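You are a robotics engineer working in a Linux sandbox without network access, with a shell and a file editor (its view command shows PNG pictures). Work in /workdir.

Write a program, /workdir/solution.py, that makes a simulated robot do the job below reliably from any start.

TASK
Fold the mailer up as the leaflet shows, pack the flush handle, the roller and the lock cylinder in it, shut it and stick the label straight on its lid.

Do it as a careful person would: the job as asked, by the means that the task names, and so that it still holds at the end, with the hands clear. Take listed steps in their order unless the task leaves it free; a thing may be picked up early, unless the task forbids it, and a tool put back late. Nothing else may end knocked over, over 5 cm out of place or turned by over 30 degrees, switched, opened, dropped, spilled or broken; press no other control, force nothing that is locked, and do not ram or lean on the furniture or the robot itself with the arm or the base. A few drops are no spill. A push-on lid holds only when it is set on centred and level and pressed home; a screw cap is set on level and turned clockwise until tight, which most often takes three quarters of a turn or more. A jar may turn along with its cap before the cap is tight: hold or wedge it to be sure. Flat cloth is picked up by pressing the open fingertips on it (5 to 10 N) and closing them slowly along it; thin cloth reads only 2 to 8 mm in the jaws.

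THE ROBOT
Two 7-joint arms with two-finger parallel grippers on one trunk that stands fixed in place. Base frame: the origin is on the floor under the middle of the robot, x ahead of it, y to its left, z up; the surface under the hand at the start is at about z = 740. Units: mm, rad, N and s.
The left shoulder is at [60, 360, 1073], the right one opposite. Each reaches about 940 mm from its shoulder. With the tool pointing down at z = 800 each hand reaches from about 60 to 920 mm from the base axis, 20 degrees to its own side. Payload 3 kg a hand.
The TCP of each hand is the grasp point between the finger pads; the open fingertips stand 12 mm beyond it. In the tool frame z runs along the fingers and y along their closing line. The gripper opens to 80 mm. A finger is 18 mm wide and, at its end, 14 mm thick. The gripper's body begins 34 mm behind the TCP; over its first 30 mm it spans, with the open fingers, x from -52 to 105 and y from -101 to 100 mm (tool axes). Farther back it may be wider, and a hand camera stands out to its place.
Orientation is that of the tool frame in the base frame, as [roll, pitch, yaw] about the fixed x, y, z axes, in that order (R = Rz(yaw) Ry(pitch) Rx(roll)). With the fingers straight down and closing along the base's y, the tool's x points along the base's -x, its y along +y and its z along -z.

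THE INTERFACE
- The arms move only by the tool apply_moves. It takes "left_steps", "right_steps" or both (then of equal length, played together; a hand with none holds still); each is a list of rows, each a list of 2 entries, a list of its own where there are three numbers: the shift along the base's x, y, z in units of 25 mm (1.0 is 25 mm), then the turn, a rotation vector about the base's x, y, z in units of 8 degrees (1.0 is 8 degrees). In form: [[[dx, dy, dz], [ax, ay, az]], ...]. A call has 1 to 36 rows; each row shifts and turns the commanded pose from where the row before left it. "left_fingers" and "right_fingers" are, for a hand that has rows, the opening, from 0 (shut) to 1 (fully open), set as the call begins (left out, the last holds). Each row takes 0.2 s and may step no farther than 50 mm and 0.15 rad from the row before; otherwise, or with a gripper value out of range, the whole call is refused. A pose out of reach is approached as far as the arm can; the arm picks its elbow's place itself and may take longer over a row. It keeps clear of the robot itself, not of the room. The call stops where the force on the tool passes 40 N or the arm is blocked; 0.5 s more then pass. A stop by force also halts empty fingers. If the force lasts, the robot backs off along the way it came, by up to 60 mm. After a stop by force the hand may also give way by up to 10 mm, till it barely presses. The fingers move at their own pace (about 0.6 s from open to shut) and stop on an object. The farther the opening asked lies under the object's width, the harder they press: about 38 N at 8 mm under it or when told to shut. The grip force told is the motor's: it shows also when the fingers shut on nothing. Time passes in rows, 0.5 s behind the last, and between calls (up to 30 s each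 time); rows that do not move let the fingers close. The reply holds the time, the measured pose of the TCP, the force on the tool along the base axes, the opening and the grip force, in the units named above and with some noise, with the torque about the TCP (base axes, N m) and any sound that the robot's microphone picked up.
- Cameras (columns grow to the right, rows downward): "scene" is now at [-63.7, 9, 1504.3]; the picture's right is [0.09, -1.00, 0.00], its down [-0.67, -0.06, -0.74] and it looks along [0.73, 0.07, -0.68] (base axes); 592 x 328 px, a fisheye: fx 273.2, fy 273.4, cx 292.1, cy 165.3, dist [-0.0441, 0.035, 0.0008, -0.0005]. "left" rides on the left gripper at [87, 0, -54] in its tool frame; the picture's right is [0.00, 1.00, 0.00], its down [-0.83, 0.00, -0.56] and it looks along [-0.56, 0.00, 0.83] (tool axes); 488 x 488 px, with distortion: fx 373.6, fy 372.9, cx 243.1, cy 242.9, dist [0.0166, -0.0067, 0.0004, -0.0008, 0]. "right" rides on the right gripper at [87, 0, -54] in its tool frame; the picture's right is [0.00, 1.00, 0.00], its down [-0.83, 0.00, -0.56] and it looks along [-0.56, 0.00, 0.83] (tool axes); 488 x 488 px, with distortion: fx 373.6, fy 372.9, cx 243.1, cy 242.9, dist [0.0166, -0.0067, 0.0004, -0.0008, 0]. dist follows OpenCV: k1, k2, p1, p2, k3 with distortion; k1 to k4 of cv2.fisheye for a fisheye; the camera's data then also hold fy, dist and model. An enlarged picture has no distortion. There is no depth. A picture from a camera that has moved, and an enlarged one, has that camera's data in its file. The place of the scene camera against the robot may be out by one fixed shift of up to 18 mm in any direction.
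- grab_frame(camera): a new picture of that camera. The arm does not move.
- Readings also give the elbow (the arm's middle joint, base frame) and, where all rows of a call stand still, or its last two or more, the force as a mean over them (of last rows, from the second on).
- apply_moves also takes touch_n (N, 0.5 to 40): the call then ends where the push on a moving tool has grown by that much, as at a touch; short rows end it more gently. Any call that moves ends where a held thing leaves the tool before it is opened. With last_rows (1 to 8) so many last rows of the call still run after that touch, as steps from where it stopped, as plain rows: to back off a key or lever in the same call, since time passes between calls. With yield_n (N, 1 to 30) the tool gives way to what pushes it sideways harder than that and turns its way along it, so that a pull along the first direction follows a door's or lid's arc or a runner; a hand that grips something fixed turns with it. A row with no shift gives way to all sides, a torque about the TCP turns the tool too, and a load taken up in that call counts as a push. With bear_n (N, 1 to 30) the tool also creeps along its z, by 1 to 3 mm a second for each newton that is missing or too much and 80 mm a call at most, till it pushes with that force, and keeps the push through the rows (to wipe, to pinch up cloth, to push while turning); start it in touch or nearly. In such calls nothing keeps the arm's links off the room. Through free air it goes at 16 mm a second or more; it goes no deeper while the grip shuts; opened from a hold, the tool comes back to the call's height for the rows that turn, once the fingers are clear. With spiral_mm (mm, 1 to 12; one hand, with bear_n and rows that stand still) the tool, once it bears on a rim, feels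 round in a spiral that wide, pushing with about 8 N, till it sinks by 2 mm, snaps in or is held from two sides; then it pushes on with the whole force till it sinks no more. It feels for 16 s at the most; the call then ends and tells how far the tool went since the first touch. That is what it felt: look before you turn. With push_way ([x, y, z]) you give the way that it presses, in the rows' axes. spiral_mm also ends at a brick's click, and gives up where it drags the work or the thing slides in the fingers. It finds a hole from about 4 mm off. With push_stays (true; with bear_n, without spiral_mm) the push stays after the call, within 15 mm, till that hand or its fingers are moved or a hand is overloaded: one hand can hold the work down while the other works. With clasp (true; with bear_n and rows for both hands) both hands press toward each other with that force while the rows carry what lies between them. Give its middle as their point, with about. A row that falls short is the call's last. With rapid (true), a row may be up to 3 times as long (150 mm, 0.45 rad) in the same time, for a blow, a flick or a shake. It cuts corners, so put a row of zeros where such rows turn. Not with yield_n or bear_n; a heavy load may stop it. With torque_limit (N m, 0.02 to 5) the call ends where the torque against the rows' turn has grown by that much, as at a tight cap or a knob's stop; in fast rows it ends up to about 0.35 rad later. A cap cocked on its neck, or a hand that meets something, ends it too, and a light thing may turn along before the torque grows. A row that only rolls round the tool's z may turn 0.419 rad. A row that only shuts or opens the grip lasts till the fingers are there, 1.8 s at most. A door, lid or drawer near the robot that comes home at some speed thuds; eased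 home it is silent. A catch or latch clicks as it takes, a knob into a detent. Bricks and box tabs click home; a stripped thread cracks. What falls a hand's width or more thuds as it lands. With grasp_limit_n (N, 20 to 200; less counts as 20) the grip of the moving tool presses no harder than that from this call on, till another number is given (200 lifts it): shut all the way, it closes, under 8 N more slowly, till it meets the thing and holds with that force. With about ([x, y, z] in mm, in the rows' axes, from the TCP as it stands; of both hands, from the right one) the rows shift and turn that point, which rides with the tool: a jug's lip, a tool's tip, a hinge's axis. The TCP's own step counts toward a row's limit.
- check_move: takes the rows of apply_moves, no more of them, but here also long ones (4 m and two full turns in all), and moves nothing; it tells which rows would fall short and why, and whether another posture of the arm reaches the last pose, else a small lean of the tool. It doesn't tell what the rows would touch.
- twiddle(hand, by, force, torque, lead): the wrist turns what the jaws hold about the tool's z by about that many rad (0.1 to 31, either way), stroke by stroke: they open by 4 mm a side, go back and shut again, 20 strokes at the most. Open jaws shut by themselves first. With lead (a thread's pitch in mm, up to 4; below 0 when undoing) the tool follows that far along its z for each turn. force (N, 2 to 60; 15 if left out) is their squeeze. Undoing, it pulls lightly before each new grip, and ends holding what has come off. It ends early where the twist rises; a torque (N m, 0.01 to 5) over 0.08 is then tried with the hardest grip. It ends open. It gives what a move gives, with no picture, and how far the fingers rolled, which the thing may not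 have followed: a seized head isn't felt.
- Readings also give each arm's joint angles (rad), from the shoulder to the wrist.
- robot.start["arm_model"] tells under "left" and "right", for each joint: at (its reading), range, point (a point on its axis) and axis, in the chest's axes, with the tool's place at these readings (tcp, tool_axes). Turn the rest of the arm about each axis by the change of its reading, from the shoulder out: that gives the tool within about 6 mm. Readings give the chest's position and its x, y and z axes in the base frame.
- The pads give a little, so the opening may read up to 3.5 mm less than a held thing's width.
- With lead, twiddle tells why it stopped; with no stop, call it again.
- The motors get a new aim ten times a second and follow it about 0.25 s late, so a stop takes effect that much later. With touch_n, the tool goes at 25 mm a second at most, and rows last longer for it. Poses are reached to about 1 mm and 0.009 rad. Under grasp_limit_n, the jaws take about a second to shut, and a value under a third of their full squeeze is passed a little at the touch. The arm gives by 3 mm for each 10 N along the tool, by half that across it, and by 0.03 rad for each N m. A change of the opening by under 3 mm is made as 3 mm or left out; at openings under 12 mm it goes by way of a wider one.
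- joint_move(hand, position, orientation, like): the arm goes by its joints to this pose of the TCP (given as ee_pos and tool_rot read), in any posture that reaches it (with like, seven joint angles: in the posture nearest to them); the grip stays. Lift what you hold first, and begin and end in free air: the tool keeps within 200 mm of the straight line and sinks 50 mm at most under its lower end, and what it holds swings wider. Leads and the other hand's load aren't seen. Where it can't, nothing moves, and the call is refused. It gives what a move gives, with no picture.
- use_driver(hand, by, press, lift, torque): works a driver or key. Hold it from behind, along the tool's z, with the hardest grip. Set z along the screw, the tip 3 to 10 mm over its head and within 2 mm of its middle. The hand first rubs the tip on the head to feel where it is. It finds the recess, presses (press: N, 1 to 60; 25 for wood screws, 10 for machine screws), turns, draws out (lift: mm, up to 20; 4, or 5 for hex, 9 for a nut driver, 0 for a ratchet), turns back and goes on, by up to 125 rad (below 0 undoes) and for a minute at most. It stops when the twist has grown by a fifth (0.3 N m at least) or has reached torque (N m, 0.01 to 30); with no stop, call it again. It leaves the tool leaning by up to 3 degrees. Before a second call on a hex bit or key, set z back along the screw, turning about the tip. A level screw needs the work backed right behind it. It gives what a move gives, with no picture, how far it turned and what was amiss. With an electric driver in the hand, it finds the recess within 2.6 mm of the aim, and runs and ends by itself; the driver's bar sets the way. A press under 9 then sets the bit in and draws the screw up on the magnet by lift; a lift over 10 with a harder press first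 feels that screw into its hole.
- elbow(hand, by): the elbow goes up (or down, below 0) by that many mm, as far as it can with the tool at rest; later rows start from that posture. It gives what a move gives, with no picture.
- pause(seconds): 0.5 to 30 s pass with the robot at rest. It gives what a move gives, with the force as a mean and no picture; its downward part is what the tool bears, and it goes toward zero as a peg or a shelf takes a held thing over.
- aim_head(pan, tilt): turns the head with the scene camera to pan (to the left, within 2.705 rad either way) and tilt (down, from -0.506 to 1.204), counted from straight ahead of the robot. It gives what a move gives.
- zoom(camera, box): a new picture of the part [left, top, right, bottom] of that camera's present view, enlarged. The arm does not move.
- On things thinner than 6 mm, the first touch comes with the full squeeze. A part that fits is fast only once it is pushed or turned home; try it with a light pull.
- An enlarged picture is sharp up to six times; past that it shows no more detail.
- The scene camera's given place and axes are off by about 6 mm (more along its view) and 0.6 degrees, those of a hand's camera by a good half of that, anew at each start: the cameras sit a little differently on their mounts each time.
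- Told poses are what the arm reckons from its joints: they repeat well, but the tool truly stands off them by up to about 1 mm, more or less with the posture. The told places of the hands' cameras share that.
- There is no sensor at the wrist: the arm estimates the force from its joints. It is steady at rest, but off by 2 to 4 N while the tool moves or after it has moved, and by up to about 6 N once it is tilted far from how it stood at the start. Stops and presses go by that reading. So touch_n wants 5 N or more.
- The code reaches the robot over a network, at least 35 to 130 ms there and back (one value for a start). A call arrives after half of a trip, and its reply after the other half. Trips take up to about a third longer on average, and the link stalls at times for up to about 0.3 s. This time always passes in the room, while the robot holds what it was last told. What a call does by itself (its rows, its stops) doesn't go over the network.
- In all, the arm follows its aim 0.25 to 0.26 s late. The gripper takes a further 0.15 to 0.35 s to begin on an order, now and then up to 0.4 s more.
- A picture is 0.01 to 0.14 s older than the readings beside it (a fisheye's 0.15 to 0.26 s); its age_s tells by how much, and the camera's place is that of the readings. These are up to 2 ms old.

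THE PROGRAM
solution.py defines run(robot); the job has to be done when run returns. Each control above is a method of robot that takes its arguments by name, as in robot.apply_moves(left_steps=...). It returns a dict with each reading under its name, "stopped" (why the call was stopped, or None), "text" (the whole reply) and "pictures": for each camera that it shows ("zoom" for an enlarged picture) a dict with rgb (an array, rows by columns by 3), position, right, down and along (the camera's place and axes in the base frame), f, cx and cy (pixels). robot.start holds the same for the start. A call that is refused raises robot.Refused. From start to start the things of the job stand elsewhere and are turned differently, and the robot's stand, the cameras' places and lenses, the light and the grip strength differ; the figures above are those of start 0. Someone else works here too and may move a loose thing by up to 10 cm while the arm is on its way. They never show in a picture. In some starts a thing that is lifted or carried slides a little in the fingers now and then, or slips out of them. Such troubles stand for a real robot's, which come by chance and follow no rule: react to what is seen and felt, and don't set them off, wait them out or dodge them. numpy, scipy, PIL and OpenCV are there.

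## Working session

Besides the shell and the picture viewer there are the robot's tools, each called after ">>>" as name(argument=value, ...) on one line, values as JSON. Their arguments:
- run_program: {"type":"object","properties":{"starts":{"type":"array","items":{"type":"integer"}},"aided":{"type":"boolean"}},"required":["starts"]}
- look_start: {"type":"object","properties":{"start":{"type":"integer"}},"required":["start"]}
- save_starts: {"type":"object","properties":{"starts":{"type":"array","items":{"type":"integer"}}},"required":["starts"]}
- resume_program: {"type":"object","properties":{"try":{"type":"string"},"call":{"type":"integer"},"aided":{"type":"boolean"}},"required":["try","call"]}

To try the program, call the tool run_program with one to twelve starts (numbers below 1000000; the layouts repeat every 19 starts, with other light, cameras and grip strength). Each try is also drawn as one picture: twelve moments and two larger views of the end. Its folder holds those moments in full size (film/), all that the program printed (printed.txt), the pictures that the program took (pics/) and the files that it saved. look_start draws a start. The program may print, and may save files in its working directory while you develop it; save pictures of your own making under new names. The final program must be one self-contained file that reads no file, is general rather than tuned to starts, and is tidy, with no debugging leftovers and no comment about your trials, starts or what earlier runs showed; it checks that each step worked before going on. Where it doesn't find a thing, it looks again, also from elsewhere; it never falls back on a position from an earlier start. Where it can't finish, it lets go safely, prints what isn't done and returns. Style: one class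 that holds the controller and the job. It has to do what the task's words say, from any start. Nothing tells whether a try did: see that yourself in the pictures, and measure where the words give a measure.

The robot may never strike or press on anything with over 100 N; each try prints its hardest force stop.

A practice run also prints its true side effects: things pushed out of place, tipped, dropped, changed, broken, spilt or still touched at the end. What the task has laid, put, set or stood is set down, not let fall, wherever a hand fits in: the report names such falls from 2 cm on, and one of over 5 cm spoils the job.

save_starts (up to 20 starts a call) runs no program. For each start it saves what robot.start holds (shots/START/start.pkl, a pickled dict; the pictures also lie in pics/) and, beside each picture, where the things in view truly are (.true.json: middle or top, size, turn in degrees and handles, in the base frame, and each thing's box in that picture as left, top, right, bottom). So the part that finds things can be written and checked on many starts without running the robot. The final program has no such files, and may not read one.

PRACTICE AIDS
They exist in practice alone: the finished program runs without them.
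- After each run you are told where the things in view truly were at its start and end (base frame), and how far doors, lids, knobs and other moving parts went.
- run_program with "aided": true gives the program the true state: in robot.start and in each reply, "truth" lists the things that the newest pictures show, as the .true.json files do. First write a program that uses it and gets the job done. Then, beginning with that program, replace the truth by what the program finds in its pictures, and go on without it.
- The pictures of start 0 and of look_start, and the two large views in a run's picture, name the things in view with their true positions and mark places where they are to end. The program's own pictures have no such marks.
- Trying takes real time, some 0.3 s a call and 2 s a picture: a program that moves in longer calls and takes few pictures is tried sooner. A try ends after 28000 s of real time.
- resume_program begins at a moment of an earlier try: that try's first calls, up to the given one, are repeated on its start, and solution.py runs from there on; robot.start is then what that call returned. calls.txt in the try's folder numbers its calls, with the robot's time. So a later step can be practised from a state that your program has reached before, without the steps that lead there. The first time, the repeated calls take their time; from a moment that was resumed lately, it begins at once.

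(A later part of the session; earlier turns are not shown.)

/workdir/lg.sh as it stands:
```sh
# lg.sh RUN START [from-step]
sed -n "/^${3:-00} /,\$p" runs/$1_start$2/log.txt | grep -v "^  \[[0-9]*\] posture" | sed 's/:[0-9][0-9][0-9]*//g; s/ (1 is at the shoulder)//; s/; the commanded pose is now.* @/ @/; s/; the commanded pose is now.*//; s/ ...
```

```bash
cd /workdir; for s in 20 21 22 24 26 28 31 32 34; do echo "== $s"; sh lg.sh 091 $s 13 | grep -E "look|STOP|Trouble" | cut -c1-170 | head -14; done
```

```text
== 20
  [341] look 0.83 moved[-2.2  0.  -0.3] err[ 1.1  0.4 -0.1]  back=89(+0) lid=-54(+0) tuck=67(+0) Lbe=90(+0) Lfe=90(+0) Louter=90(+0) Ltop=87(+2) Linner=92(-3)
  [357] look 0.88 moved[-1.1 -0.4  0.1] err[ 0.2 -0.2 -0.6]  Lwing=90(+1)
  [374] look 0.89 moved[-0.2  0.2 -0.4] err[0.1 0.  0.2]  Rwing=89(+0)
  [423] look 0.89 moved[-0.1 -0.  -0.2] err[ 0.2 -0.   0.2]  
  [445] look 0.91 moved[ 0.8 -2.   0.8] err[ 0.1  0.3 -0.2]  
  [466] look 0.89 moved[-0.1 -0.3  0.2] err[ 0.7  0.4 -0.2]  
  [488] look 0.82 moved[-1.7 -0.4  0.2] err[ 1.6  0.6 -0.1]  lid=-14(+3) tuck=56(+0) Rwing=79(+13)
  [494] STOP stopped in row 29 (left hand): the force on the tool passed its limit at 56 N (the reading @ shut_lid
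Trouble in shutting the lid: stopped in row 29 (left hand): the force on the tool passed its limit at 56 N (the readings are from after the stop)
  [502] look 0.70 moved[ 2.4 -0.6  0.1] err[ 1.2  0.  -0.5]  lid=6(+2) tuck=69(-13)
  [507] STOP stopped in row 21 (left hand): the force on the tool passed its limit at 40 N (the reading @ shut_lid
Trouble in shutting the lid: stopped in row 21 (left hand): the force on the tool passed its limit at 40 N (the readings are from after the stop)
  [515] look 0.74 moved[-10.2   1.   -0.5] err[ 0.2 -0.1  0.1]  lid=6(+2)
  [520] STOP stopped in row 21 (left hand): the force on the tool passed its limit at 50 N (the reading @ shut_lid
== 21
  [386] look 0.79 moved[-1.9  2.6  0.3] err[-0.3 -2.5 -0.3]  back=89(+0) lid=-53(-1) tuck=67(+1) Lbe=90(+0) Lfe=90(+0) Louter=90(+0) Linner=92(-2) Rfe=90(+0)
  [402] look 0.84 moved[-1.7  2.5  0.3] err[-0.5 -1.2 -0.1]  Lwing=92(+2)
  [417] look 0.85 moved[-0.5  1.2  0.1] err[-0.5 -1.4  0.2]  Rwing=89(+0)
  [439] look 0.85 moved[ 1.5  1.4 -0.2] err[-0.7 -1.4  0.2]  
  [460] look 0.85 moved[ 0.7 -3.6 -0.2] err[-0.5 -1.1  0.2]  
  [484] look 0.84 moved[ 0.5  1.1 -0.2] err[-0.5 -1.2  0.3]  
  [504] look 0.79 moved[-0.5  2.2 -0.3] err[-0.5 -2.2  0.5]  lid=-13(+3) tuck=54(+1) Lwing=78(+16)
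  [510] STOP stopped in row 29 (right hand): the force on the tool passed its limit at 54 N (the readin @ shut_lid
Trouble in shutting the lid: stopped in row 29 (right hand): the force on the tool passed its limit at 54 N (the readings are from after the stop)
  [518] look 0.70 moved[-1.5  2.2  0.5] err[-0.2 -1.3  0.3]  lid=6(+3) tuck=70(-15) Ltop=94(-4) Linner=86(+4) Lwing=78(+16)
  [523] STOP stopped in row 21 (right hand): the force on the tool passed its limit at 54 N (the readin @ shut_lid
Trouble in shutting the lid: stopped in row 21 (right hand): the force on the tool passed its limit at 54 N (the readings are from after the stop)
  [531] look 0.69 moved[-4.8  2.3  0.7] err[-0.2 -0.8  0.2]  lid=6(+3) tuck=70(-15) Lwing=77(+16)
  [536] STOP stopped in row 22 (right hand): the force on the tool passed its limit at 58 N (the readin @ shut_lid
== 22
  [406] look 0.78 moved[-1.3  1.4  0.1] err[ 0.7  0.1 -0.2]  back=90(+0) lid=-54(+0) tuck=67(+1) Lbe=90(+0) Lfe=90(+0) Louter=90(+0) Ltop=87(+2) Linner=92(-3)
  [422] look 0.86 moved[-0.7 -0.1  0.2] err[ 0.8 -1.2 -0.5]  
  [438] look 0.88 moved[-0.8  0.2  0.5] err[ 0.5 -1.3 -0.5]  Rwing=90(+0)
  [460] look 0.88 moved[-0.5  0.3  0.5] err[ 0.5 -0.7 -0.5]  
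  [481] look 0.86 moved[-0.5 -2.3  0.5] err[ 0.2 -1.3 -0.5]  
  [502] look 0.87 moved[-0.2  1.3  0.5] err[ 0.3 -1.4 -0.5]  
  [523] look 0.82 moved[-1.3  1.4 -0.5] err[ 1.2 -0.7  0.4]  lid=-14(+4) tuck=54(-2) Lwing=78(+4)
  [529] STOP stopped in row 30 (right hand): the force on the tool passed its limit at 48 N (the readin @ shut_lid
Trouble in shutting the lid: stopped in row 30 (right hand): the force on the tool passed its limit at 48 N (the readings are from after the stop)
  [537] look 0.71 moved[-9.2  2.7  0.6] err[ 0.  -0.8 -0.7]  lid=6(+2) tuck=71(-19) Ltop=95(-5) Linner=86(+4)
  [542] STOP stopped in row 21 (right hand): the force on the tool passed its limit at 52 N (the readin @ shut_lid
Trouble in shutting the lid: stopped in row 21 (right hand): the force on the tool passed its limit at 52 N (the readings are from after the stop)
  [550] look 0.64 moved[-9.   2.8  0.7] err[ 0.8 -1.3 -0.1]  lid=6(+2) tuck=72(-19)
  [555] STOP stopped in row 21 (right hand): the force on the tool passed its limit at 58 N (the readin @ shut_lid
== 24
  [367] look 0.76 moved[-1.2  0.4  0.5] err[-0.  -0.9 -0. ]  back=89(+0) lid=-53(+0) tuck=67(+1) Lbe=90(+0) Lfe=90(+0) Louter=90(+0) Ltop=88(+2) Linner=92(-2)
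  [383] look 0.85 moved[-1.   0.9  0. ] err[-0.5  0.   0.3]  Lwing=91(+1)
  [400] look 0.85 moved[-1.5  1.  -0.3] err[-0.1 -0.5  0.5]  Rwing=90(+1)
  [433] look 0.88 moved[ 0.1  0.5 -0.5] err[ 0.1 -0.3  0.5]  
  [454] look 0.86 moved[ 0.9 -1.7  0.5] err[-0.7  0.2 -0.2]  
  [475] look 0.81 moved[ 0.7 -0.2  0.2] err[-0.7  0.2 -0.2]  
  [495] look 0.71 moved[-0.3  0.8  0.2] err[ 0.4 -1.5  0.2]  lid=-12(+3) tuck=54(+1) Lwing=75(+17)
  [501] STOP stopped in row 29 (right hand): the force on the tool passed its limit at 49 N (the readin @ shut_lid
Trouble in shutting the lid: stopped in row 29 (right hand): the force on the tool passed its limit at 49 N (the readings are from after the stop)
  [509] look 0.71 moved[ 4.6  0.5 -0.2] err[-0.4 -0.9  0.2]  lid=6(+3) tuck=68(-13) Ltop=95(-5) Linner=86(+4) Lwing=75(+17)
  [514] STOP stopped in row 21 (right hand): the force on the tool passed its limit at 52 N (the readin @ shut_lid
Trouble in shutting the lid: stopped in row 21 (right hand): the force on the tool passed its limit at 52 N (the readings are from after the stop)
  [522] look 0.64 moved[-3.6  1.9  0.8] err[ 0.1 -1.5  0.5]  lid=6(+3) tuck=69(-14) Lwing=73(+19)
  [527] STOP stopped in row 21 (right hand): the force on the tool passed its limit at 50 N (the readin @ shut_lid
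== 26
  [383] look 0.85 moved[-1.5  0.7  0.4] err[ 1.9 -1.  -0.5]  back=90(-1) lid=-54(+2) tuck=67(+0) Lbe=90(+0) Lfe=90(+0) Louter=90(+0) Ltop=87(+3) Linner=93(-3)
  [399] look 0.86 moved[-1.9 -0.  -0.5] err[ 2.1 -0.2  0.4]  
  [416] look 0.86 moved[-1.1  1.2 -0.4] err[ 1.6 -0.1  0.5]  
  [443] STOP stopped in row 7 (left hand): the force on the tool changed by as much as was asked; the c @ set_down < pack
  [451] look 0.87 moved[-1.6  0.1 -0.5] err[ 1.7 -0.3  0.6]  
  [472] look 0.87 moved[ 0.3 -1.7  0.4] err[ 1.5 -0.6  0.5]  
  [493] look 0.88 moved[-1.5  0.6 -0.5] err[ 1.6 -0.5  0.5]  
  [513] look 0.81 moved[-0.6 -0.5  0.5] err[ 1.5 -0.2 -0.2]  lid=-13(+3) tuck=54(-2) Lwing=90(+1)
  [518] STOP stopped in row 30 (left hand): the force on the tool passed its limit at 50 N (the reading @ shut_lid
Trouble in shutting the lid: stopped in row 30 (left hand): the force on the tool passed its limit at 50 N (the readings are from after the stop)
  [528] look 0.78 moved[27.5 34.2 13.2] err[ 0.7 -1.  -0. ]  lid=6(+2) tuck=69(-17) Rwing=84(+0)
  [544] look 0.81 moved[-1.7  1.   0. ] err[ 0.9 -2.1  0. ]  lid=92(+2) tuck=88(+2)
  [554] look 0.81 moved[-0.9  2.1 -0. ] err[ 1.1 -2.   0.1]  Rtop=93(-4)
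  [568] look 0.79 moved[-0.1  2.  -0.1] err[ 0.8 -1.8 -0.1]  
== 28
  [392] look 0.83 moved[-1.1  0.7  0.2] err[ 0.5 -0.9 -0.4]  back=90(+0) lid=-54(+0) tuck=67(+2) Lbe=90(+0) Lfe=90(+0) Louter=90(+0) Ltop=88(+2) Linner=92(-2) Rtop=80(+10
  [409] look 0.85 moved[-1.5  0.9  0.4] err[ 0.7 -0.4 -0.4]  Lwing=90(+1) Rtop=79(+10) Rinner=100(-10)
  [424] look 0.82 moved[-1.7 -0.6  0.4] err[ 0.8  0.1 -0.6]  Rtop=79(+10) Rinner=100(-10) Rwing=90(+1)
  [446] look 0.85 moved[-0.8 -0.1  0.6] err[ 0.7  0.4 -0.6]  Rtop=79(+10) Rinner=100(-10)
Trouble in packing the roller: the roller could not be taken
  [512] look 0.83 moved[-0.7 -0.4  0.6] err[ 0.7  0.4 -0.6]  Rtop=79(+10) Rinner=100(-10)
Trouble in packing the roller: the roller could not be taken
  [582] look 0.84 moved[-0.7 -0.4  0.6] err[ 0.6  0.5 -0.6]  Rtop=79(+10) Rinner=100(-10)
  [677] look 0.84 moved[-0.6 -0.5  0.6] err[ 0.8 -0.5 -0.6]  Rtop=79(+10) Rinner=100(-10)
  [699] look 0.85 moved[-0.8  0.5  0.6] err[ 0.6 -0.2 -0.6]  Rtop=79(+10) Rinner=100(-10)
  [719] look 0.77 moved[-1.6  0.2 -0.4] err[ 0.2 -1.4  0.5]  lid=-14(+3) tuck=56(+1) Lwing=77(+15) Rtop=79(+10) Rinner=100(-11)
  [725] STOP stopped in row 29 (right hand): the force on the tool passed its limit at 47 N (the readin @ shut_lid
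Trouble in shutting the lid: stopped in row 29 (right hand): the force on the tool passed its limit at 47 N (the readings are from after the stop)
  [733] look 0.73 moved[-6.2  2.4  1.5] err[-0.1 -0.7 -0.3]  lid=6(+3) tuck=69(-12) Ltop=95(-5) Linner=86(+4) Lwing=77(+15) Rtop=79(+10) Rinner=100(-11)
== 31
  [391] look 0.83 moved[-1.1 -1.4 -0.2] err[ 0.6  0.9 -0.3]  back=89(+0) lid=-53(+0) tuck=67(+2) Lbe=90(+0) Lfe=90(+0) Louter=90(+0) Ltop=87(+3) Linner=92(-3)
  [407] look 0.85 moved[-1.6 -0.9  0.3] err[ 1.4  0.7 -0.8]  Lwing=90(+1)
  [423] look 0.86 moved[-1.4 -0.7 -0.2] err[ 0.5  0.2 -0.1]  Rwing=89(+0)
  [444] look 0.89 moved[-0.5 -0.2  0.1] err[ 0.9  0.3 -0.1]  
  [465] look 0.87 moved[ 2.1 -1.3  2.1] err[ 0.5  0.  -0.7]  
  [486] look 0.87 moved[-0.5 -0.   0.7] err[ 0.6 -0.  -0.7]  
  [508] look 0.81 moved[-1.6 -1.  -0.3] err[0.9 1.1 0.2]  lid=-14(+4) tuck=55(-3) Rwing=79(+14)
  [513] STOP stopped in row 30 (left hand): the force on the tool passed its limit at 51 N (the reading @ shut_lid
Trouble in shutting the lid: stopped in row 30 (left hand): the force on the tool passed its limit at 51 N (the readings are from after the stop)
  [521] look 0.69 moved[9.1 9.9 3.8] err[ 1.   1.  -0.9]  lid=6(+2) tuck=69(-16) Rwing=84(+1)
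  [536] look 0.79 moved[-1.  -1.  -0.1] err[ 0.2  0.7 -0.1]  lid=92(-2) tuck=88(+2)
  [548] STOP stopped in row 1 (right hand): the force on the tool passed its limit at 40 N (the reading @ peel_label < put_label_on
Trouble in sticking the label on: stopped in row 1 (right hand): the force on the tool passed its limit at 40 N (the readings are from after the stop)
  [551] look 0.85 moved[-0.2 -0.7  0.1] err[ 0.8  0.1 -0.1]  
== 32
  [409] look 0.79 moved[-1.2 -0.6 -0.2] err[ 0.2  0.1 -0.1]  back=90(+0) lid=-54(+1) tuck=67(+1) Lbe=90(+0) Lfe=90(+0) Louter=90(+0) Ltop=87(+3) Linner=93(-3)
  [425] look 0.79 moved[-2.2  0.9  0.1] err[ 0.3 -0.5  0.1]  
  [441] look 0.84 moved[-0.3  0.5 -0.1] err[0.9 0.  0.3]  Rwing=90(+2)
  [454] STOP stopped in row 7 (left hand): the force on the tool changed by as much as was asked; the c @ set_down < pack
  [462] look 0.78 moved[-0.9 -0.  -0.3] err[ 0.9 -0.4  0.3]  
  [510] look 0.82 moved[-0.9 -2.6  0.7] err[ 1.2 -0.1 -0.4]  
  [535] look 0.84 moved[-1.2  0.1  0.4] err[ 0.8 -0.4 -0.4]  
  [556] look 0.70 moved[-0.8  0.4  0.4] err[-0.1 -1.2 -0.2]  lid=-14(+3) tuck=57(-1) Lwing=76(+13)
  [562] STOP stopped in row 29 (right hand): the force on the tool passed its limit at 48 N (the readin @ shut_lid
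Trouble in shutting the lid: stopped in row 29 (right hand): the force on the tool passed its limit at 48 N (the readings are from after the stop)
  [570] look 0.70 moved[0.1 2.2 1.2] err[ 0.7 -0.8  0.3]  lid=6(+3) tuck=69(-2) Ltop=95(-5) Linner=86(+4) Lwing=76(+13)
  [575] STOP stopped in row 21 (right hand): the force on the tool passed its limit at 44 N (the readin @ shut_lid
Trouble in shutting the lid: stopped in row 21 (right hand): the force on the tool passed its limit at 44 N (the readings are from after the stop)
  [583] look 0.69 moved[-8.7  1.8  0.7] err[ 0.4 -1.   0. ]  lid=6(+3) Lwing=75(+14)
== 34
  [336] look 0.76 moved[-0.9 -1.  -0.2] err[ 0.8 -0.5 -0.1]  back=90(+0) lid=-54(+2) tuck=67(+1) Lbe=90(+0) Lfe=90(+0) Louter=90(+0) Ltop=86(+3) Linner=93(-4)
  [352] look 0.83 moved[-0.8  0.5  0.1] err[ 1.5 -0.1 -0.6]  
  [368] look 0.85 moved[-0.5 -0.9 -0.4] err[ 1.8 -0.1 -0. ]  Rwing=89(+2)
  [390] look 0.84 moved[-1.8  0.1  0. ] err[1.6 0.1 0. ]  
  [411] look 0.85 moved[-0.6 -2.1  1. ] err[ 1.3 -0.2 -0.6]  
  [432] look 0.85 moved[-1.3  0.2  0.6] err[ 1.4  0.  -0.7]  
  [452] look 0.70 moved[-0.4 -1.  -0.3] err[ 0.8 -1.1  0.3]  lid=-13(+3) tuck=54(+0) Lwing=75(+15)
  [458] STOP stopped in row 29 (right hand): the force on the tool passed its limit at 58 N (the readin @ shut_lid
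Trouble in shutting the lid: stopped in row 29 (right hand): the force on the tool passed its limit at 58 N (the readings are from after the stop)
  [466] look 0.63 moved[ 3.2  0.1 -0.3] err[ 1.4 -0.6  0.2]  lid=6(+2) tuck=69(-15) Ltop=93(-4) Linner=86(+4) Lwing=75(+15)
  [471] STOP stopped in row 22 (right hand): the force on the tool passed its limit at 41 N (the readin @ shut_lid
Trouble in shutting the lid: stopped in row 22 (right hand): the force on the tool passed its limit at 41 N (the readings are from after the stop)
  [481] look 0.56 moved[-12.4   2.6  -0.2] err[ 1.3 -0.7 -0.2]  lid=6(+3) tuck=72(-17) Lwing=73(+17)
  [486] STOP stopped in row 21 (right hand): the force on the tool passed its limit at 54 N (the readin @ shut_lid
```

```bash
cd /workdir; cat src/f_fold.py
```

```text
    # ---- folding the tray

    def pinch(self, hand, path, opening=36, distance=70):
        """Come at a panel along the fingers and shut them on it, at the first pose of a path."""
        path = listed(path)
        self.approach({hand: [back(path[0], distance), *path]}, {hand: opening})
        self.move({hand: path[0]}, step=20)
        self.move(jaws={hand: 0}, wait=2)
        self.check_grip(hand)

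    def check_grip(self, *hands):
        if not all(0.8 < self.opening(hand) < 9 for hand in hands):
            raise Trouble('the card is not in the fingers')

    def overbend(self, hand, there, home, hold, opening=36, distance=70):
        """Pinch a panel, bend it too far, hold it so for some rows, and lead it to where it rests."""
        self.pinch(hand, there + home, opening, distance)
        self.move({hand: there[1:]}, wait=hold)
        self.check_grip(hand)
        self.move({hand: home}, wait=1)
        self.let_go(hand, 28, distance)

    def raise_flap(self, hand, name):
        """Bend up one of two opposite flaps.

        The back of a finger presses on the flap's edge and lifts it by friction, while the other
        hand stems against the push: at the other flap's edge, or holding it if it stands already.
        Once the flap stays a little off the table, the finger goes under it for the rest.
        """
        length, y, top, opening, last_tilt, lean = FLAPS[name]
        crease, other = PANELS[f'right {name}'][1][0], OTHER[hand]
        lean_rot = turn('x', -lean) * ACROSS
        flat = self.state[f'{other} {name}'] < 45

        def finger(side, x, z, tilt=0):
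            s = SIDE[side]
            return at((s * x, y, z + 4), turn('y', s * tilt) * lean_rot,
                      (-5 * np.sign(lean), s * (opening / 2 + 14), 8))

        def overlap(angle):
            return np.interp(angle, (0, 20, 33, 45, 60, 90), (4.2, 3.9, 3.4, 2.3, 1.5, 1))

        def arc(angle):
            if angle < 90:
                return finger(hand, crease + length * cos(angle) + 1.5 * sin(angle) - overlap(angle),
                              max(length * sin(angle) - np.interp(angle, (45, 60), (8, 11)), 0.7))
            return finger(hand, crease + (length - 12) * cos(angle) + 1.5 * sin(angle) - 1,
                          1.5 + (length - 12) * sin(angle) - 1.5 * cos(angle), min(angle - 90, last_tilt))

        def strut(angle):
            return finger(hand, crease + (length - 4.2) * cos(angle), 0.7 + (length - 4.2) * sin(angle))

        def brace(by):
            if flat:
                return finger(other, crease + length - by, 0.7)
            return at((SIDE[other] * (crease - by), y + 2, 14), lean_rot)

        start = np.clip(self.state[f'{hand} {name}'], 10, 75)
        near = shifted(arc(start), SIDE[hand] * 12)
        paths = {hand: [shifted(near, dz=11), near, arc(45), arc(top)],
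                 other: [shifted(brace(-8), dz=11) if flat else back(brace(0), 60), brace(0)]}
        self.approach(paths, {hand: opening, other: opening if flat else 36})
        self.move({hand: near, other: brace(-7 * flat)}, step=3 if flat else 12)
        if not flat:
            self.move(jaws={other: 0}, wait=2)
            self.check_grip(other)
        if start < 12:
            self.move({hand: strut(0), other: brace(4.2)}, step=3, wait=1)
            self.move({hand: [strut(angle) for angle in (8, 16, 24, 32)]}, step=4, wait=1)
            self.move({hand: [shifted(near, dz=22), near], other: brace(0)}, step=6)
        for angles, step, wait in (((10,), 3, 1), ((20, 26, 33, 39, 45, 52, 60, 75, 90), 4, 0),
                                   (np.linspace(90, top, 8)[1:], 8, 50), (np.linspace(top, 100, 5)[1:], 12, 0)):
            angles = np.maximum(angles, start)
            self.move({hand: [arc(angle) for angle in angles], other: [brace(overlap(angle)) for angle in angles]},
                      step=step, wait=wait)
        self.state.update({f'{hand} {name}': 88, **({f'{hand} top': 6} if name == 'inner' else {})})
        self.move({hand: [finger(hand, crease + 12, length), finger(hand, crease + 20, 100)]}, step=12)
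        self.let_go(other, max(opening, 24), 70)

    def rock_forward(self):
        """Carry the blank to its place by the inner walls, and press it down on its front wall.

        It is stood on that wall's edge, so that the push goes through the fingers and doesn't
        twist it in them. As it rises it is moved away from the trunk, which would cramp the wrists.
        """
        start, bent = self.mailer_place(), max(self.state['front'], 0)
        work = vec(*self.work[:2], start[2] + wrap(self.work[2] - start[2]))

        def grips(tilt=0.0, slope=0.0, lift=0.0, place=work):
            share = np.interp(tilt, (20, 70), (0, 1))
            shift = (share * np.clip(work[1], -40, 40), share * (max(510, self.edge + 122) - work[0]) - 59 * (1 - cos(slope)),
                     59 * sin(slope) - 1.5 * (1 - cos(slope)) + lift)
            poses = [shifted(about((vec(s * 175.5, 25, 42), turn('x', -52) * ACROSS), FRONT_CREASE, turn('x', tilt)), *shift)
                     for s in SIDE.values()]
            return [self.seen_from(place, pose) for pose in poses]

        def paths(pairs):
            return dict(zip(HANDS, map(list, zip(*pairs))))

        carry = [grips(lift=4, place=place) for place in np.linspace(start, work, 5)]
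        rise = [grips(tilt, max(tilt - bent, 0), 7) for tilt in np.linspace(0, 72, 10)[1:]]
        press = [grips(*angles, -0.5) for angles in np.linspace((72, 72 - bent), (85, 0), 13)]
        home = [grips(tilt, 0, -min(0.5, tilt / 40)) for tilt in np.linspace(85, 0, 18)[1:]]
        above = [back(pose, 45) for pose in grips(place=start)]
        self.approach(paths([above, *carry, *rise, *press, *home]), dict.fromkeys(HANDS, 36))
        self.move(paths([grips(place=start)]), step=20)
        self.move(jaws=dict.fromkeys(HANDS, 0), wait=2)
        self.check_grip(*HANDS)
        self.move(paths(carry), step=20, spin=0.05)
        self.state.update(x=work[0], y=work[1], yaw=wrap(work[2]))
        self.move(paths(rise), step=25)
        self.move(paths(press), step=6, wait=50)
        self.state['front'] = 47
        self.move(paths(home), step=15, wait=1)
        self.move(jaws=dict.fromkeys(HANDS, 30), wait=2, loose=True)
        self.move(paths([grips(lift=70)]), step=20)

    def far_hand(self):
        """The hand whose arm is less cramped at the mailer's front."""
        return 'left' if self.state['y'] < 0 else 'right'

    def bend_front_wall(self):
        """Pinch the front wall by its top edge and bend it inward as far as the hand can go."""
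        hand = self.far_hand()
        x = -SIDE[hand] * np.clip(100 - abs(self.state['y']), 30, 70)

        def pose(angle):
            up = vec(0, -cos(angle), sin(angle))
            return at(FRONT_CREASE + (x, 0, 0) + 40.5 * up, axes(-up, (SIDE[hand], 0, 0)))

        self.overbend(hand, [pose(angle) for angle in np.linspace(max(self.state['front'], 55), 126, 12)],
                      [pose(angle) for angle in np.linspace(126, 76, 8)[1:]], 120, distance=35)
        self.state['front'] = 74

    def hold_handle(self, hand):
        """Hold the blank down by an inner wall, in a posture that also suits rolling that side up."""
        s = SIDE[hand]
        grip = about((vec(s * 175.5, 0, 42), ACROSS), (s * 175.2, 0, 2), turn('y', s * 12))
        self.pinch(hand, [about(grip, BACK_CREASE, turn('x', -self.state['tilt'])),
                          (vec(s * 150, -8, 50), turn('y', s * 38) * ACROSS), (vec(s * 104, -8, 36), ACROSS)], 44, 60)
        self.move({hand: grip}, step=8)
        self.state.update({f'{hand} inner': 72, 'back': self.state['back'] + self.state['tilt'], 'tilt': 0})

    def hold_front(self, hand, x=68, z=50, lean=30):
        self.pinch(hand, (vec(SIDE[hand] * x, -57.5, z), turn('y', SIDE[hand] * lean) * ALONG[hand]), 30, 60)

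    @staticmethod
    def on_ear(hand, end, wall, ear, height, out, slant, dz=0.0):
        """A pinch on an ear (end -1: front, 1: back) while its wall and it stand at these angles."""
        s = SIDE[hand]
        up, inward = vec(0, end * cos(wall), sin(wall)), vec(0, -end * sin(wall), cos(wall))
        along = cos(ear) * vec(s, 0, 0) + sin(ear) * inward
        return (vec(s * 104.8, end * 56.5, 1.5 + dz) + height * up + out * along,
                axes(-cos(slant) * up - sin(slant) * along, cos(slant) * along - sin(slant) * up))

    def crank_front_wall(self):
        """Turn a front ear outward, and use it as a crank to overbend the front wall."""
        hand = self.far_hand()
        start = min(self.state['front'] + 16, 88), self.state[f'{hand} front ear']

        def pose(wall, ear):
            return self.on_ear(hand, -1, wall, ear, 44, 37, 16, -1.0 * (wall > 90))

        way = [(92, -20), (95, -45), (99, -70), *((wall, -96) for wall in np.linspace(105, 145, 8))]
        self.hold_handle(OTHER[hand])
        self.overbend(hand, [pose(*angles) for angles in [start] + way],
                      [pose(*angles) for angles in way[-2::-1] + [(87, 0), (87, 20), (87, 0)]], 80, 46, 35)
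        self.state.update({'front': 84, f'{hand} front ear': 0})
        self.let_go(OTHER[hand], 44, 60)

    def fold_front_ear(self, hand):
        s, wall = SIDE[hand], self.state['front']
        up, inward = vec(0, -cos(wall), sin(wall)), vec(0, sin(wall), cos(wall))

        def pose(angle):
            along = cos(angle) * vec(s, 0, 0) + sin(angle) * inward
            return at(FRONT_CREASE + (s * 104.8, 0, 0) + 39 * along + 27 * up, axes(-up, along))

        self.hold_handle(OTHER[hand])
        self.overbend(hand, [pose(angle) for angle in np.linspace(self.state[f'{hand} front ear'], 138, 20)],
                      [pose(angle) for angle in np.linspace(138, 80, 9)[1:]], 60, distance=50)
        self.state[f'{hand} front ear'] = 80
        self.let_go(OTHER[hand], 44, 60)

    def raise_back_wall(self):
        """Lift the back wall by its left ear, in two grips; the left hand then holds it upright."""
        def first(wall):
            return self.on_ear('left', 1, wall, self.state['left back ear'], 27, 38, 44, -min(1.5, wall / 13))

        def second(share):
            wall, ear = (self.state[name] + (goal - self.state[name]) * share
                         for name, goal in (('back', 90), ('left back ear', 68)))
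            return self.on_ear('left', 1, wall, ear, 35, 43, 10, -5 * min(1, 3 * share))

        if self.state['back'] < 18:
            self.overbend('left', [first(wall) for wall in np.linspace(max(self.state['back'], 0), 61, 9)],
                          [first(wall) for wall in np.linspace(61, 34, 5)[1:]], 40)
            self.state['back'] = 26
            self.park('left')
            self.look(('back',))
        path = [second(share) for share in np.linspace(0, 1, 9)]
        self.pinch('left', path, 36, 35)
        self.move({'left': path[1:]}, wait=2)
        self.check_grip('left')
        self.state.update({'back': 90, 'left back ear': 68})

    def lift_outer_wall(self, hand):
        """With the inner wall in hand, bend the outer wall up so that a finger fits under it."""
        s = SIDE[hand]

        def pose(wall, handle, pull=0.0):
            x = 108.3 + 59 * cos(wall) + 6.9 * cos(wall + 6) + 40.5 * cos(handle) - pull
            z = 1.5 + 59 * sin(wall) + 6.9 * sin(wall + 6) + 40.5 * sin(handle)
            return vec(s * x, 0, z), turn('y', s * (90 - handle)) * ACROSS

        self.move({hand: [pose(wall, 78 + 0.48 * wall, min(2, wall / 7.5))
                          for wall in np.linspace(0, 50, 9)[1:]]}, wait=20)
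        self.check_grip(hand)
        self.move({hand: [pose(wall, 102) for wall in np.linspace(50, 27, 4)[1:]]})
        self.let_go(hand, 50, 60)
        self.state[f'{hand} outer'] = 25

    def roll_side(self, hand):
        """Push the outer wall upright and squeeze the inner one down over the ears till it clicks."""
        s = SIDE[hand]

        def pose(x, z, tilt, opening):
            return at((s * x, -8, z), turn('y', s * tilt) * ACROSS, (0, -s * opening / 2, 12))

        def under(wall):
            if wall < 52:
                return pose(103.7 + 66 * cos(wall), 66 * sin(wall) - 7.6, 38, 80)
            radius = 56 - (wall - 52) / 7.6
            return pose(108.3 + radius * cos(wall) + 1.5 * sin(wall), 1.5 + radius * sin(wall) - 1.5 * cos(wall), 38, 80)

        start = pose(182, 11, 38, 80)
        above = back(shifted(start, dz=10), 70)
        if self.parked(hand):
            self.travel({hand: [above, start, pose(110, 24, 0, 12)]}, {hand: 80})
        self.move({hand: above}, {hand: 80})
        self.move({hand: [back(shifted(start, dz=5), 20), start]}, step=15)
        self.move({hand: [under(wall) for wall in np.linspace(27, 90, 12)]}, step=8)
        self.move({hand: pose(110.8, 52, 38, 44)}, {hand: 44}, step=6, wait=2, loose=True)
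        self.move({hand: [pose(110.8, 52, 15, 44), pose(110.8, 46, 0, 44)]}, step=6, spin=0.08, loose=True)
        self.clicks = 0
        self.state.update({f'{hand} outer': 50, f'{hand} top': 40})
        for opening, z in ((37, 38), (30, 31), (23, 27), (17, 25), (12, 24)):
            self.move({hand: pose(110.3, z, 0, opening)}, {hand: opening}, wait=2, strict=False, loose=True)
        for push, opening in ((20, 12), *((20, 0), (26, 10), (30, 0), (30, 13)) * 3):
            if self.clicks < 2:
                self.take(self.robot.apply_moves(**{hand + '_steps': [[[0] * 3] * 2] * 10, hand + '_fingers': opening / 80},
                                                 bear_n=push, push_stays=True))
        self.settle(hand)
        if self.clicks:
            self.locked |= {'tilt', 'front', 'back', *(f'{hand} {name}' for name in ('outer', 'top', 'inner', 'front ear', 'back ear'))}
            self.state.update(dict.fromkeys(self.locked, 89.5), tilt=0)
        self.move({hand: shifted(self.now(hand), dz=8)}, {hand: 24}, wait=2, strict=False)
        self.move({hand: shifted(self.now(hand), dz=65)}, step=20, strict=False)
        self.settle(hand)
        if not self.clicks:
            raise Trouble(f'the {hand} wall did not click home')

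    def fold_right_side(self):
        flat = self.state['right outer'] < 15
        (self.hold_handle if flat else self.hold_front)('right')
        self.raise_back_wall()
        if flat:
            self.lift_outer_wall('right')
        else:
            self.let_go('right', 24)
            self.park('right')
        self.roll_side('right')
        self.let_go('left', 30, 60)
        self.state['left back ear'] = 80

    def fold_left_side(self):
        self.hold_front('right')
        if self.state['left outer'] < 15:
            self.hold_handle('left')
            self.lift_outer_wall('left')
        self.roll_side('left')
        self.let_go('right', 24)
        self.move({'left': (vec(-160, -8, 150), turn('y', -20) * ACROSS)})
```

```bash
cd /workdir; cat src/a_geom.py
```

```text
"""Fold a roll-end mailer with two arms, pack it, shut it and label it.

Lengths are in mm and angles in degrees. A pose is a pair (position, rotation) of a
hand's TCP. Unless said otherwise it is given in the mailer's frame: the origin lies on
the table under the middle of the mailer's base, x runs to its right, y toward its lid.
"""
import itertools
import re
from contextlib import suppress
from functools import partial

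import cv2
import numpy as np
from scipy.optimize import minimize
from scipy.spatial.transform import Rotation

TABLE = 740.0
CARD = 3.0
WRIST = 207.0
HANDS = ('left', 'right')
SIDE = {'left': -1, 'right': 1}
OTHER = {'left': 'right', 'right': 'left'}


def vec(*values):
    return np.array(values, float)


def sin(angle):
    return np.sin(np.radians(angle))


def cos(angle):
    return np.cos(np.radians(angle))


def wrap(angle, period=360):
    return (angle + period / 2) % period - period / 2


def turn(axis, angle):
    return Rotation.from_euler(axis, angle, degrees=True)


def axes(z, x):
    """The rotation whose z axis is z and whose x axis lies nearest to x."""
    z = np.array(z, float) / np.linalg.norm(z)
    x = np.array(x, float) - z * np.dot(x, z)
    x /= np.linalg.norm(x)
    return Rotation.from_matrix(np.stack([x, np.cross(z, x), z], 1))


def at(point, rot, spot=(0, 0, 12)):
    """The pose that brings a spot of the tool (its fingertips, if not given) to a point."""
    return np.array(point, float) - rot.apply(np.array(spot, float)), rot


def about(pose, centre, rot):
    centre = np.array(centre, float)
    return centre + rot.apply(pose[0] - centre), rot * pose[1]


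def shifted(pose, dx=0.0, dy=0.0, dz=0.0):
    return pose[0] + vec(dx, dy, dz), pose[1]


def back(pose, distance):
    """The pose drawn back along the fingers."""
    return pose[0] - pose[1].apply([0, 0, distance]), pose[1]


def stride(start, end, step, spin):
    """How many steps of at most step mm and spin rad lead from one pose to another."""
    return int(np.ceil(max(1, np.linalg.norm(end[0] - start[0]) / step,
                           (end[1] * start[1].inv()).magnitude() / spin)))


def between(start, end, count):
    """Evenly spaced poses after one pose, up to another."""
    twist = (end[1] * start[1].inv()).as_rotvec()
    return [(start[0] + (end[0] - start[0]) * share, Rotation.from_rotvec(twist * share) * start[1])
            for share in np.arange(1, count + 1) / count]


def listed(path):
    return path if isinstance(path, list) else [path]


def apart(place, other):
    """How far, at most, the mailer's corners are from where they would be at another place."""
    return np.linalg.norm(place[:2] - other[:2]) + 2 * abs(wrap(place[2] - other[2]))


def corners(low, high):
    return np.array(list(itertools.product(*zip(low, high))), float)


def lattice(low, high, spacing=25):
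    """Points that cover a rectangle on the table."""
    xs, ys = (np.linspace(a, b, int((b - a) / spacing) + 2) for a, b in zip(low, high))
    return np.array([(x, y, 0) for x in xs for y in ys])


def mirrored(half):
    return half + [(-x, y) for x, y in reversed(half)]


def blank_panels():
    """name: (parent, a point of its crease, the axis that folds it up, its flat outline)"""
    panels = {
        'base': (None, None, None, mirrored([(108.3, -56.5), (108.3, 56.5)])),
        'front': ('base', (0, -56.5), (-1, 0), mirrored([(104.8, -115.5), (104.8, -56.5)])),
        'back': ('base', (0, 56.5), (1, 0), mirrored([(104.8, 56.5), (104.8, 115.5)])),
        'lid': ('back', (0, 115.5), (1, 0), mirrored([(97, 115.5), (97, 225)])),
        'tuck': ('lid', (0, 225), (1, 0),
                 mirrored([(91.5, 225), (91, 256), (88, 267), (80, 274.5), (69, 277)])),
    }
    ear = [(104.8, 58.5), (156, 60), (156, 97), (131, 111), (104.8, 113.5)]
    sides = {
        'back ear': ('back', 104.8, ear),
        'front ear': ('front', 104.8, [(x, -y) for x, y in ear]),
        'outer': ('base', 108.3, [(108.3, -57.5), (167.3, -57.5), (167.3, 57.5), (108.3, 57.5)]),
        'top': ('outer', 167.3, [(167.3, -54), (174.2, -54), (174.2, 54), (167.3, 54)]),
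        'inner': ('top', 174.2, [(174.2, -53.5), (230.5, -51.5), (230.5, 51.5), (174.2, 53.5)]),
        'wing': ('lid', 97, [(97, 117), (107, 120.5), (120.5, 130), (136, 147.5), (146, 165),
                             (146, 201.5), (97, 216)]),
    }
    for hand, s in SIDE.items():
        for name, (parent, crease, outline) in sides.items():
            parent = parent if parent in panels else f'{hand} {parent}'
            panels[f'{hand} {name}'] = (parent, (s * crease, 0), (0, -s),
                                        [(s * x, y) for x, y in outline])
    return panels


def rim_of(panels, spacing=5.0):
    """Points along the rims of all panels: each one's panel, place, and way outward."""
    names, points, outs = [], [], []
    for name, (_, _, _, outline) in panels.items():
        outline = np.array(outline, float)
        for start, end in zip(outline, np.roll(outline, -1, 0)):
            length = np.linalg.norm(end - start)
            out = (end - start)[::-1] * (1, -1) / length
            count = max(1, int(length / spacing))
            names += [name] * count
            points += [start + (end - start) * (i + 0.5) / count for i in range(count)]
            outs += [out * np.sign(out @ (start - outline.mean(0)))] * count
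    return np.array(names), np.array(points), np.array(outs)


def inside(outline, points, margin=0.0):
    """Whether points lie within a convex outline, by a margin."""
    outline = np.array(outline, float)
    inward = (np.roll(outline, -1, 0) - outline)[:, ::-1] * (1, -1)
    inward /= np.linalg.norm(inward, axis=1, keepdims=True)
    inward *= np.sign(inward[0] @ (outline.mean(0) - outline[0]))
    return (points @ inward.T - (outline * inward).sum(1)).min(1) > margin


PANELS = blank_panels()
CREASES = [name for name in PANELS if name != 'base']
RIM_PANELS, RIM_POINTS, RIM_OUTS = rim_of(PANELS)
RIM_INDEX = np.array([list(PANELS).index(name) for name in RIM_PANELS])
CUT = ~np.any([inside(panel[3], RIM_POINTS + 0.5 * RIM_OUTS) for panel in PANELS.values()], 0)
BLANK = np.array([(x, y, 0) for panel in PANELS.values() for x, y in panel[3]])


def hinged(frame, crease, axis, angle):
    """A frame (rotation matrix, shift) turned about a level line through a point of its own."""
    cross = np.array([[0, 0, axis[1]], [0, 0, -axis[0]], [-axis[1], axis[0], 0]], float)
    rot, crease = np.eye(3) + sin(angle) * cross + (1 - cos(angle)) * cross @ cross, vec(*crease, 0)
    return frame[0] @ rot, frame[1] + frame[0] @ (crease - rot @ crease)


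def panel_frames(state):
    """The frames that take each flat panel to its place in the base frame.

    The lid's weight can tilt the base up about the back wall's crease, so that wall's
    angle counts from the table.
    """
    c, s = cos(state['yaw']), sin(state['yaw'])
    level = np.array([[c, -s, 0], [s, c, 0], [0, 0, 1]]), vec(state['x'], state['y'], TABLE + CARD / 2)
    frames = {'base': hinged(level, *PANELS['back'][1:3], -state['tilt'])}
    for name in CREASES:
        parent, crease, axis, _ = PANELS[name]
        frames[name] = hinged(level if name == 'back' else frames[parent], crease, axis, state[name])
    return frames


def panel_points(frames, name, points, face=0):
    """Points of a flat panel in the base frame; face is 1 inside, -1 outside, 0 between."""
    rot, shift = frames[name]
    return np.array(points, float) @ rot[:, :2].T + shift + rot[:, 2] * face * CARD / 2


def rim_points(frames, face=0, offsets=0.0):
    """All points of the panels' rims in the base frame, maybe offset within their panels."""
    rots, shifts = (np.array(values)[RIM_INDEX] for values in zip(*(frames[name] for name in PANELS)))
    flat = np.column_stack([RIM_POINTS + offsets, np.broadcast_to(face * CARD / 2, len(RIM_POINTS))])
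    return np.einsum('nij,nj->ni', rots, flat) + shifts


def hand_boxes(opening):
    """Boxes (low corner, high corner) in the tool frame that hold a hand, fingers first."""
    boxes = []
    for s in (-1, 1):
        for thick, z0, z1 in ((14, -7, 12), (24, -34, -7)):
            y0, y1 = sorted((s * opening / 2, s * (opening / 2 + thick)))
            boxes.append(((-10, y0, z0), (10, y1, z1)))
    return boxes + [((-22, -101, -66), (22, 101, -34)), ((-32, -101, -100), (32, 101, -48)),
                    ((-52, -18, -86), (-28, 18, -42)), ((28, -15, -85), (112, 15, -42)),
                    ((-50, -50, -230), (50, 50, -100))]


def project(camera, points):
    """Pixel and depth of points of the base frame."""
    local = (np.asarray(points, float) - camera['position']) @ camera['axes']
    depth = local[..., 2]
    a, b = (local[..., i] / np.maximum(depth, 1e-3) for i in (0, 1))
    square = a * a + b * b
    if camera.get('model') == 'fisheye':
        radius = np.sqrt(square) + 1e-12
        angle = np.arctan(radius)
        gain = angle * np.polyval([*camera['dist'][::-1], 1], angle ** 2) / radius
        a, b = a * gain, b * gain
    elif camera.get('dist') is not None:
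        k1, k2, p1, p2, k3 = camera['dist']
        gain = np.polyval([k3, k2, k1, 1], np.minimum(square, 1.5))
        a, b = (a * gain + 2 * p1 * a * b + p2 * (square + 2 * a * a),
                b * gain + 2 * p2 * a * b + p1 * (square + 2 * b * b))
    return np.stack([camera['f'] * a + camera['cx'],
                     camera.get('fy', camera['f']) * b + camera['cy']], -1), depth


def homography(view):
    """The matrix that takes a direction to its pixel in a picture without distortion."""
    return np.array([[view['f'], 0, view['cx']], [0, view['f'], view['cy']], [0, 0, 1]]) @ view['axes'].T


def sample(image, pixels, outside=0.0):
    """An image's values at an array (rows, columns, 2) of pixels."""
    pixels = np.clip(pixels, -1e4, 1e4).astype(np.float32)
    return cv2.remap(image, pixels[..., 0], pixels[..., 1], cv2.INTER_LINEAR,
                     borderValue=(outside,) * 4)


def fill(mask, pixels, convex=False):
    """Paint a polygon, or the hull of some pixels, into a mask."""
    pixels = np.round(np.clip(pixels, -1e4, 1e4) * 16).astype(np.int32)
    cv2.fillPoly(mask, [cv2.convexHull(pixels) if convex else pixels], 1, shift=4)


def chroma(rgb, blur=0.8):
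    """Redness and yellowness, which shadows hardly change, and the log of the brightness."""
    log = np.log(cv2.GaussianBlur(rgb.astype(np.float32), (0, 0), blur) + 4)
    return np.stack([log[..., 0] - log[..., 1], log[..., 1] - log[..., 2], log[..., 1]], -1)


BALL = np.array([v / np.linalg.norm(v) for v in itertools.product((-1, 0, 1), repeat=3) if any(v)])
CARD_TINT = vec(0.12, 0.125)
CELL = 4.0
MAP = np.stack(np.meshgrid(np.arange(120, 960, CELL), np.arange(-760, 560, CELL), indexing='ij'), -1)
ACROSS = axes([0, 0, -1], [0, -1, 0])
ALONG = {hand: axes([0, 0, -1], [s, 0, 0]) for hand, s in SIDE.items()}
NEUTRAL = axes([0, 0, -1], [-1, 0, 0])
# joint angles of a parked arm: with the elbow up, out by 55, 75 and 35 degrees, in by 15 and 25
POSTURES = (vec(0, -0.2, 0, 2.6, 0, 0.8, 0), vec(-1.86, 0.95, 1.82, 2.52, -1.01, 1.2, 0.63),
            vec(-1.76, 1.28, 1.81, 2.5, -1.21, 1.48, 0.75), vec(-2.01, 0.63, 1.91, 2.56, -0.74, 0.97, 0.45),
            vec(2.24, 0.35, -2.33, 2.59, 0.34, 0.83, -0.35), vec(1.99, 0.48, -2.08, 2.57, 0.54, 0.89, -0.5))
ITEMS = {'flush handle': (110, 32, 17), 'roller': (82, 23, 17), 'lock cylinder': (60, 32, 14)}
# width in the jaws, whether it is taken by its length, how far from its middle
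GRIPS = {'flush handle': (32, False, 20), 'roller': (23, False, 0), 'lock cylinder': (60, True, 0)}
# in the tray: the fingertips' place, the hand's turn, the opening that lets go, a last shift
BERTHS = {'flush handle': ((-53, 8, 25.5), turn('x', 12) * ALONG['left'], 38, 0),
          'roller': ((60, 0, 19), ACROSS, 34, 9),
          'lock cylinder': ((-20, -28, 19), ACROSS, 68, 0)}
# a flap's length, where along it it is pushed, how far it is bent, the jaws' opening,
# how far the hand tilts at the end and how far it leans from the start
FLAPS = {'inner': (55.8, 0, 172, 20, 0, 0), 'back ear': (51.2, 76, 143, 40, 15, 22)}
CAMERA_PLACE, CAMERA_VIEW = vec(87, 0, -54), vec(-0.56, 0, 0.83)
HAND_HULL = np.concatenate([corners(*box) for box in hand_boxes(80)])
HAND_POINTS = np.concatenate([lattice((-32, -101), (32, 101)), lattice((-52, -18), (112, 18))])
BLANK_POINTS = np.array([(x, y, 0) for x, y in RIM_POINTS[::4]] + list(BLANK))
WORK_LANES = lattice((-305, -60), (305, 148))
SQUEEZE_LANES = np.concatenate([lattice((-365, -34), (365, 34)), lattice((-282, -112), (282, 128))])
PIVOT = vec(0, 40, 0)
FRONT_CREASE, BACK_CREASE, LID_CREASE = vec(0, -56.5, 1.5), vec(0, 56.5, 1.5), vec(0, 56.5, 60.5)
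LABEL = (76, 90)
LABEL_HEIGHT = 75.0
# ways to hold the label: how far the hand is swung round to the right, and its camera's side
HOLDS = ((0, 1), (20, 1), (0, -1), (25, -1), (45, -1))


def item_extent(name):
    """Half the length and width that an item may take up, the roller's wheels included."""
    return vec(49, 20) if name == 'roller' else vec(*ITEMS[name][:2]) / 2


class Trouble(Exception):
    """A step did not go as it should."""
```

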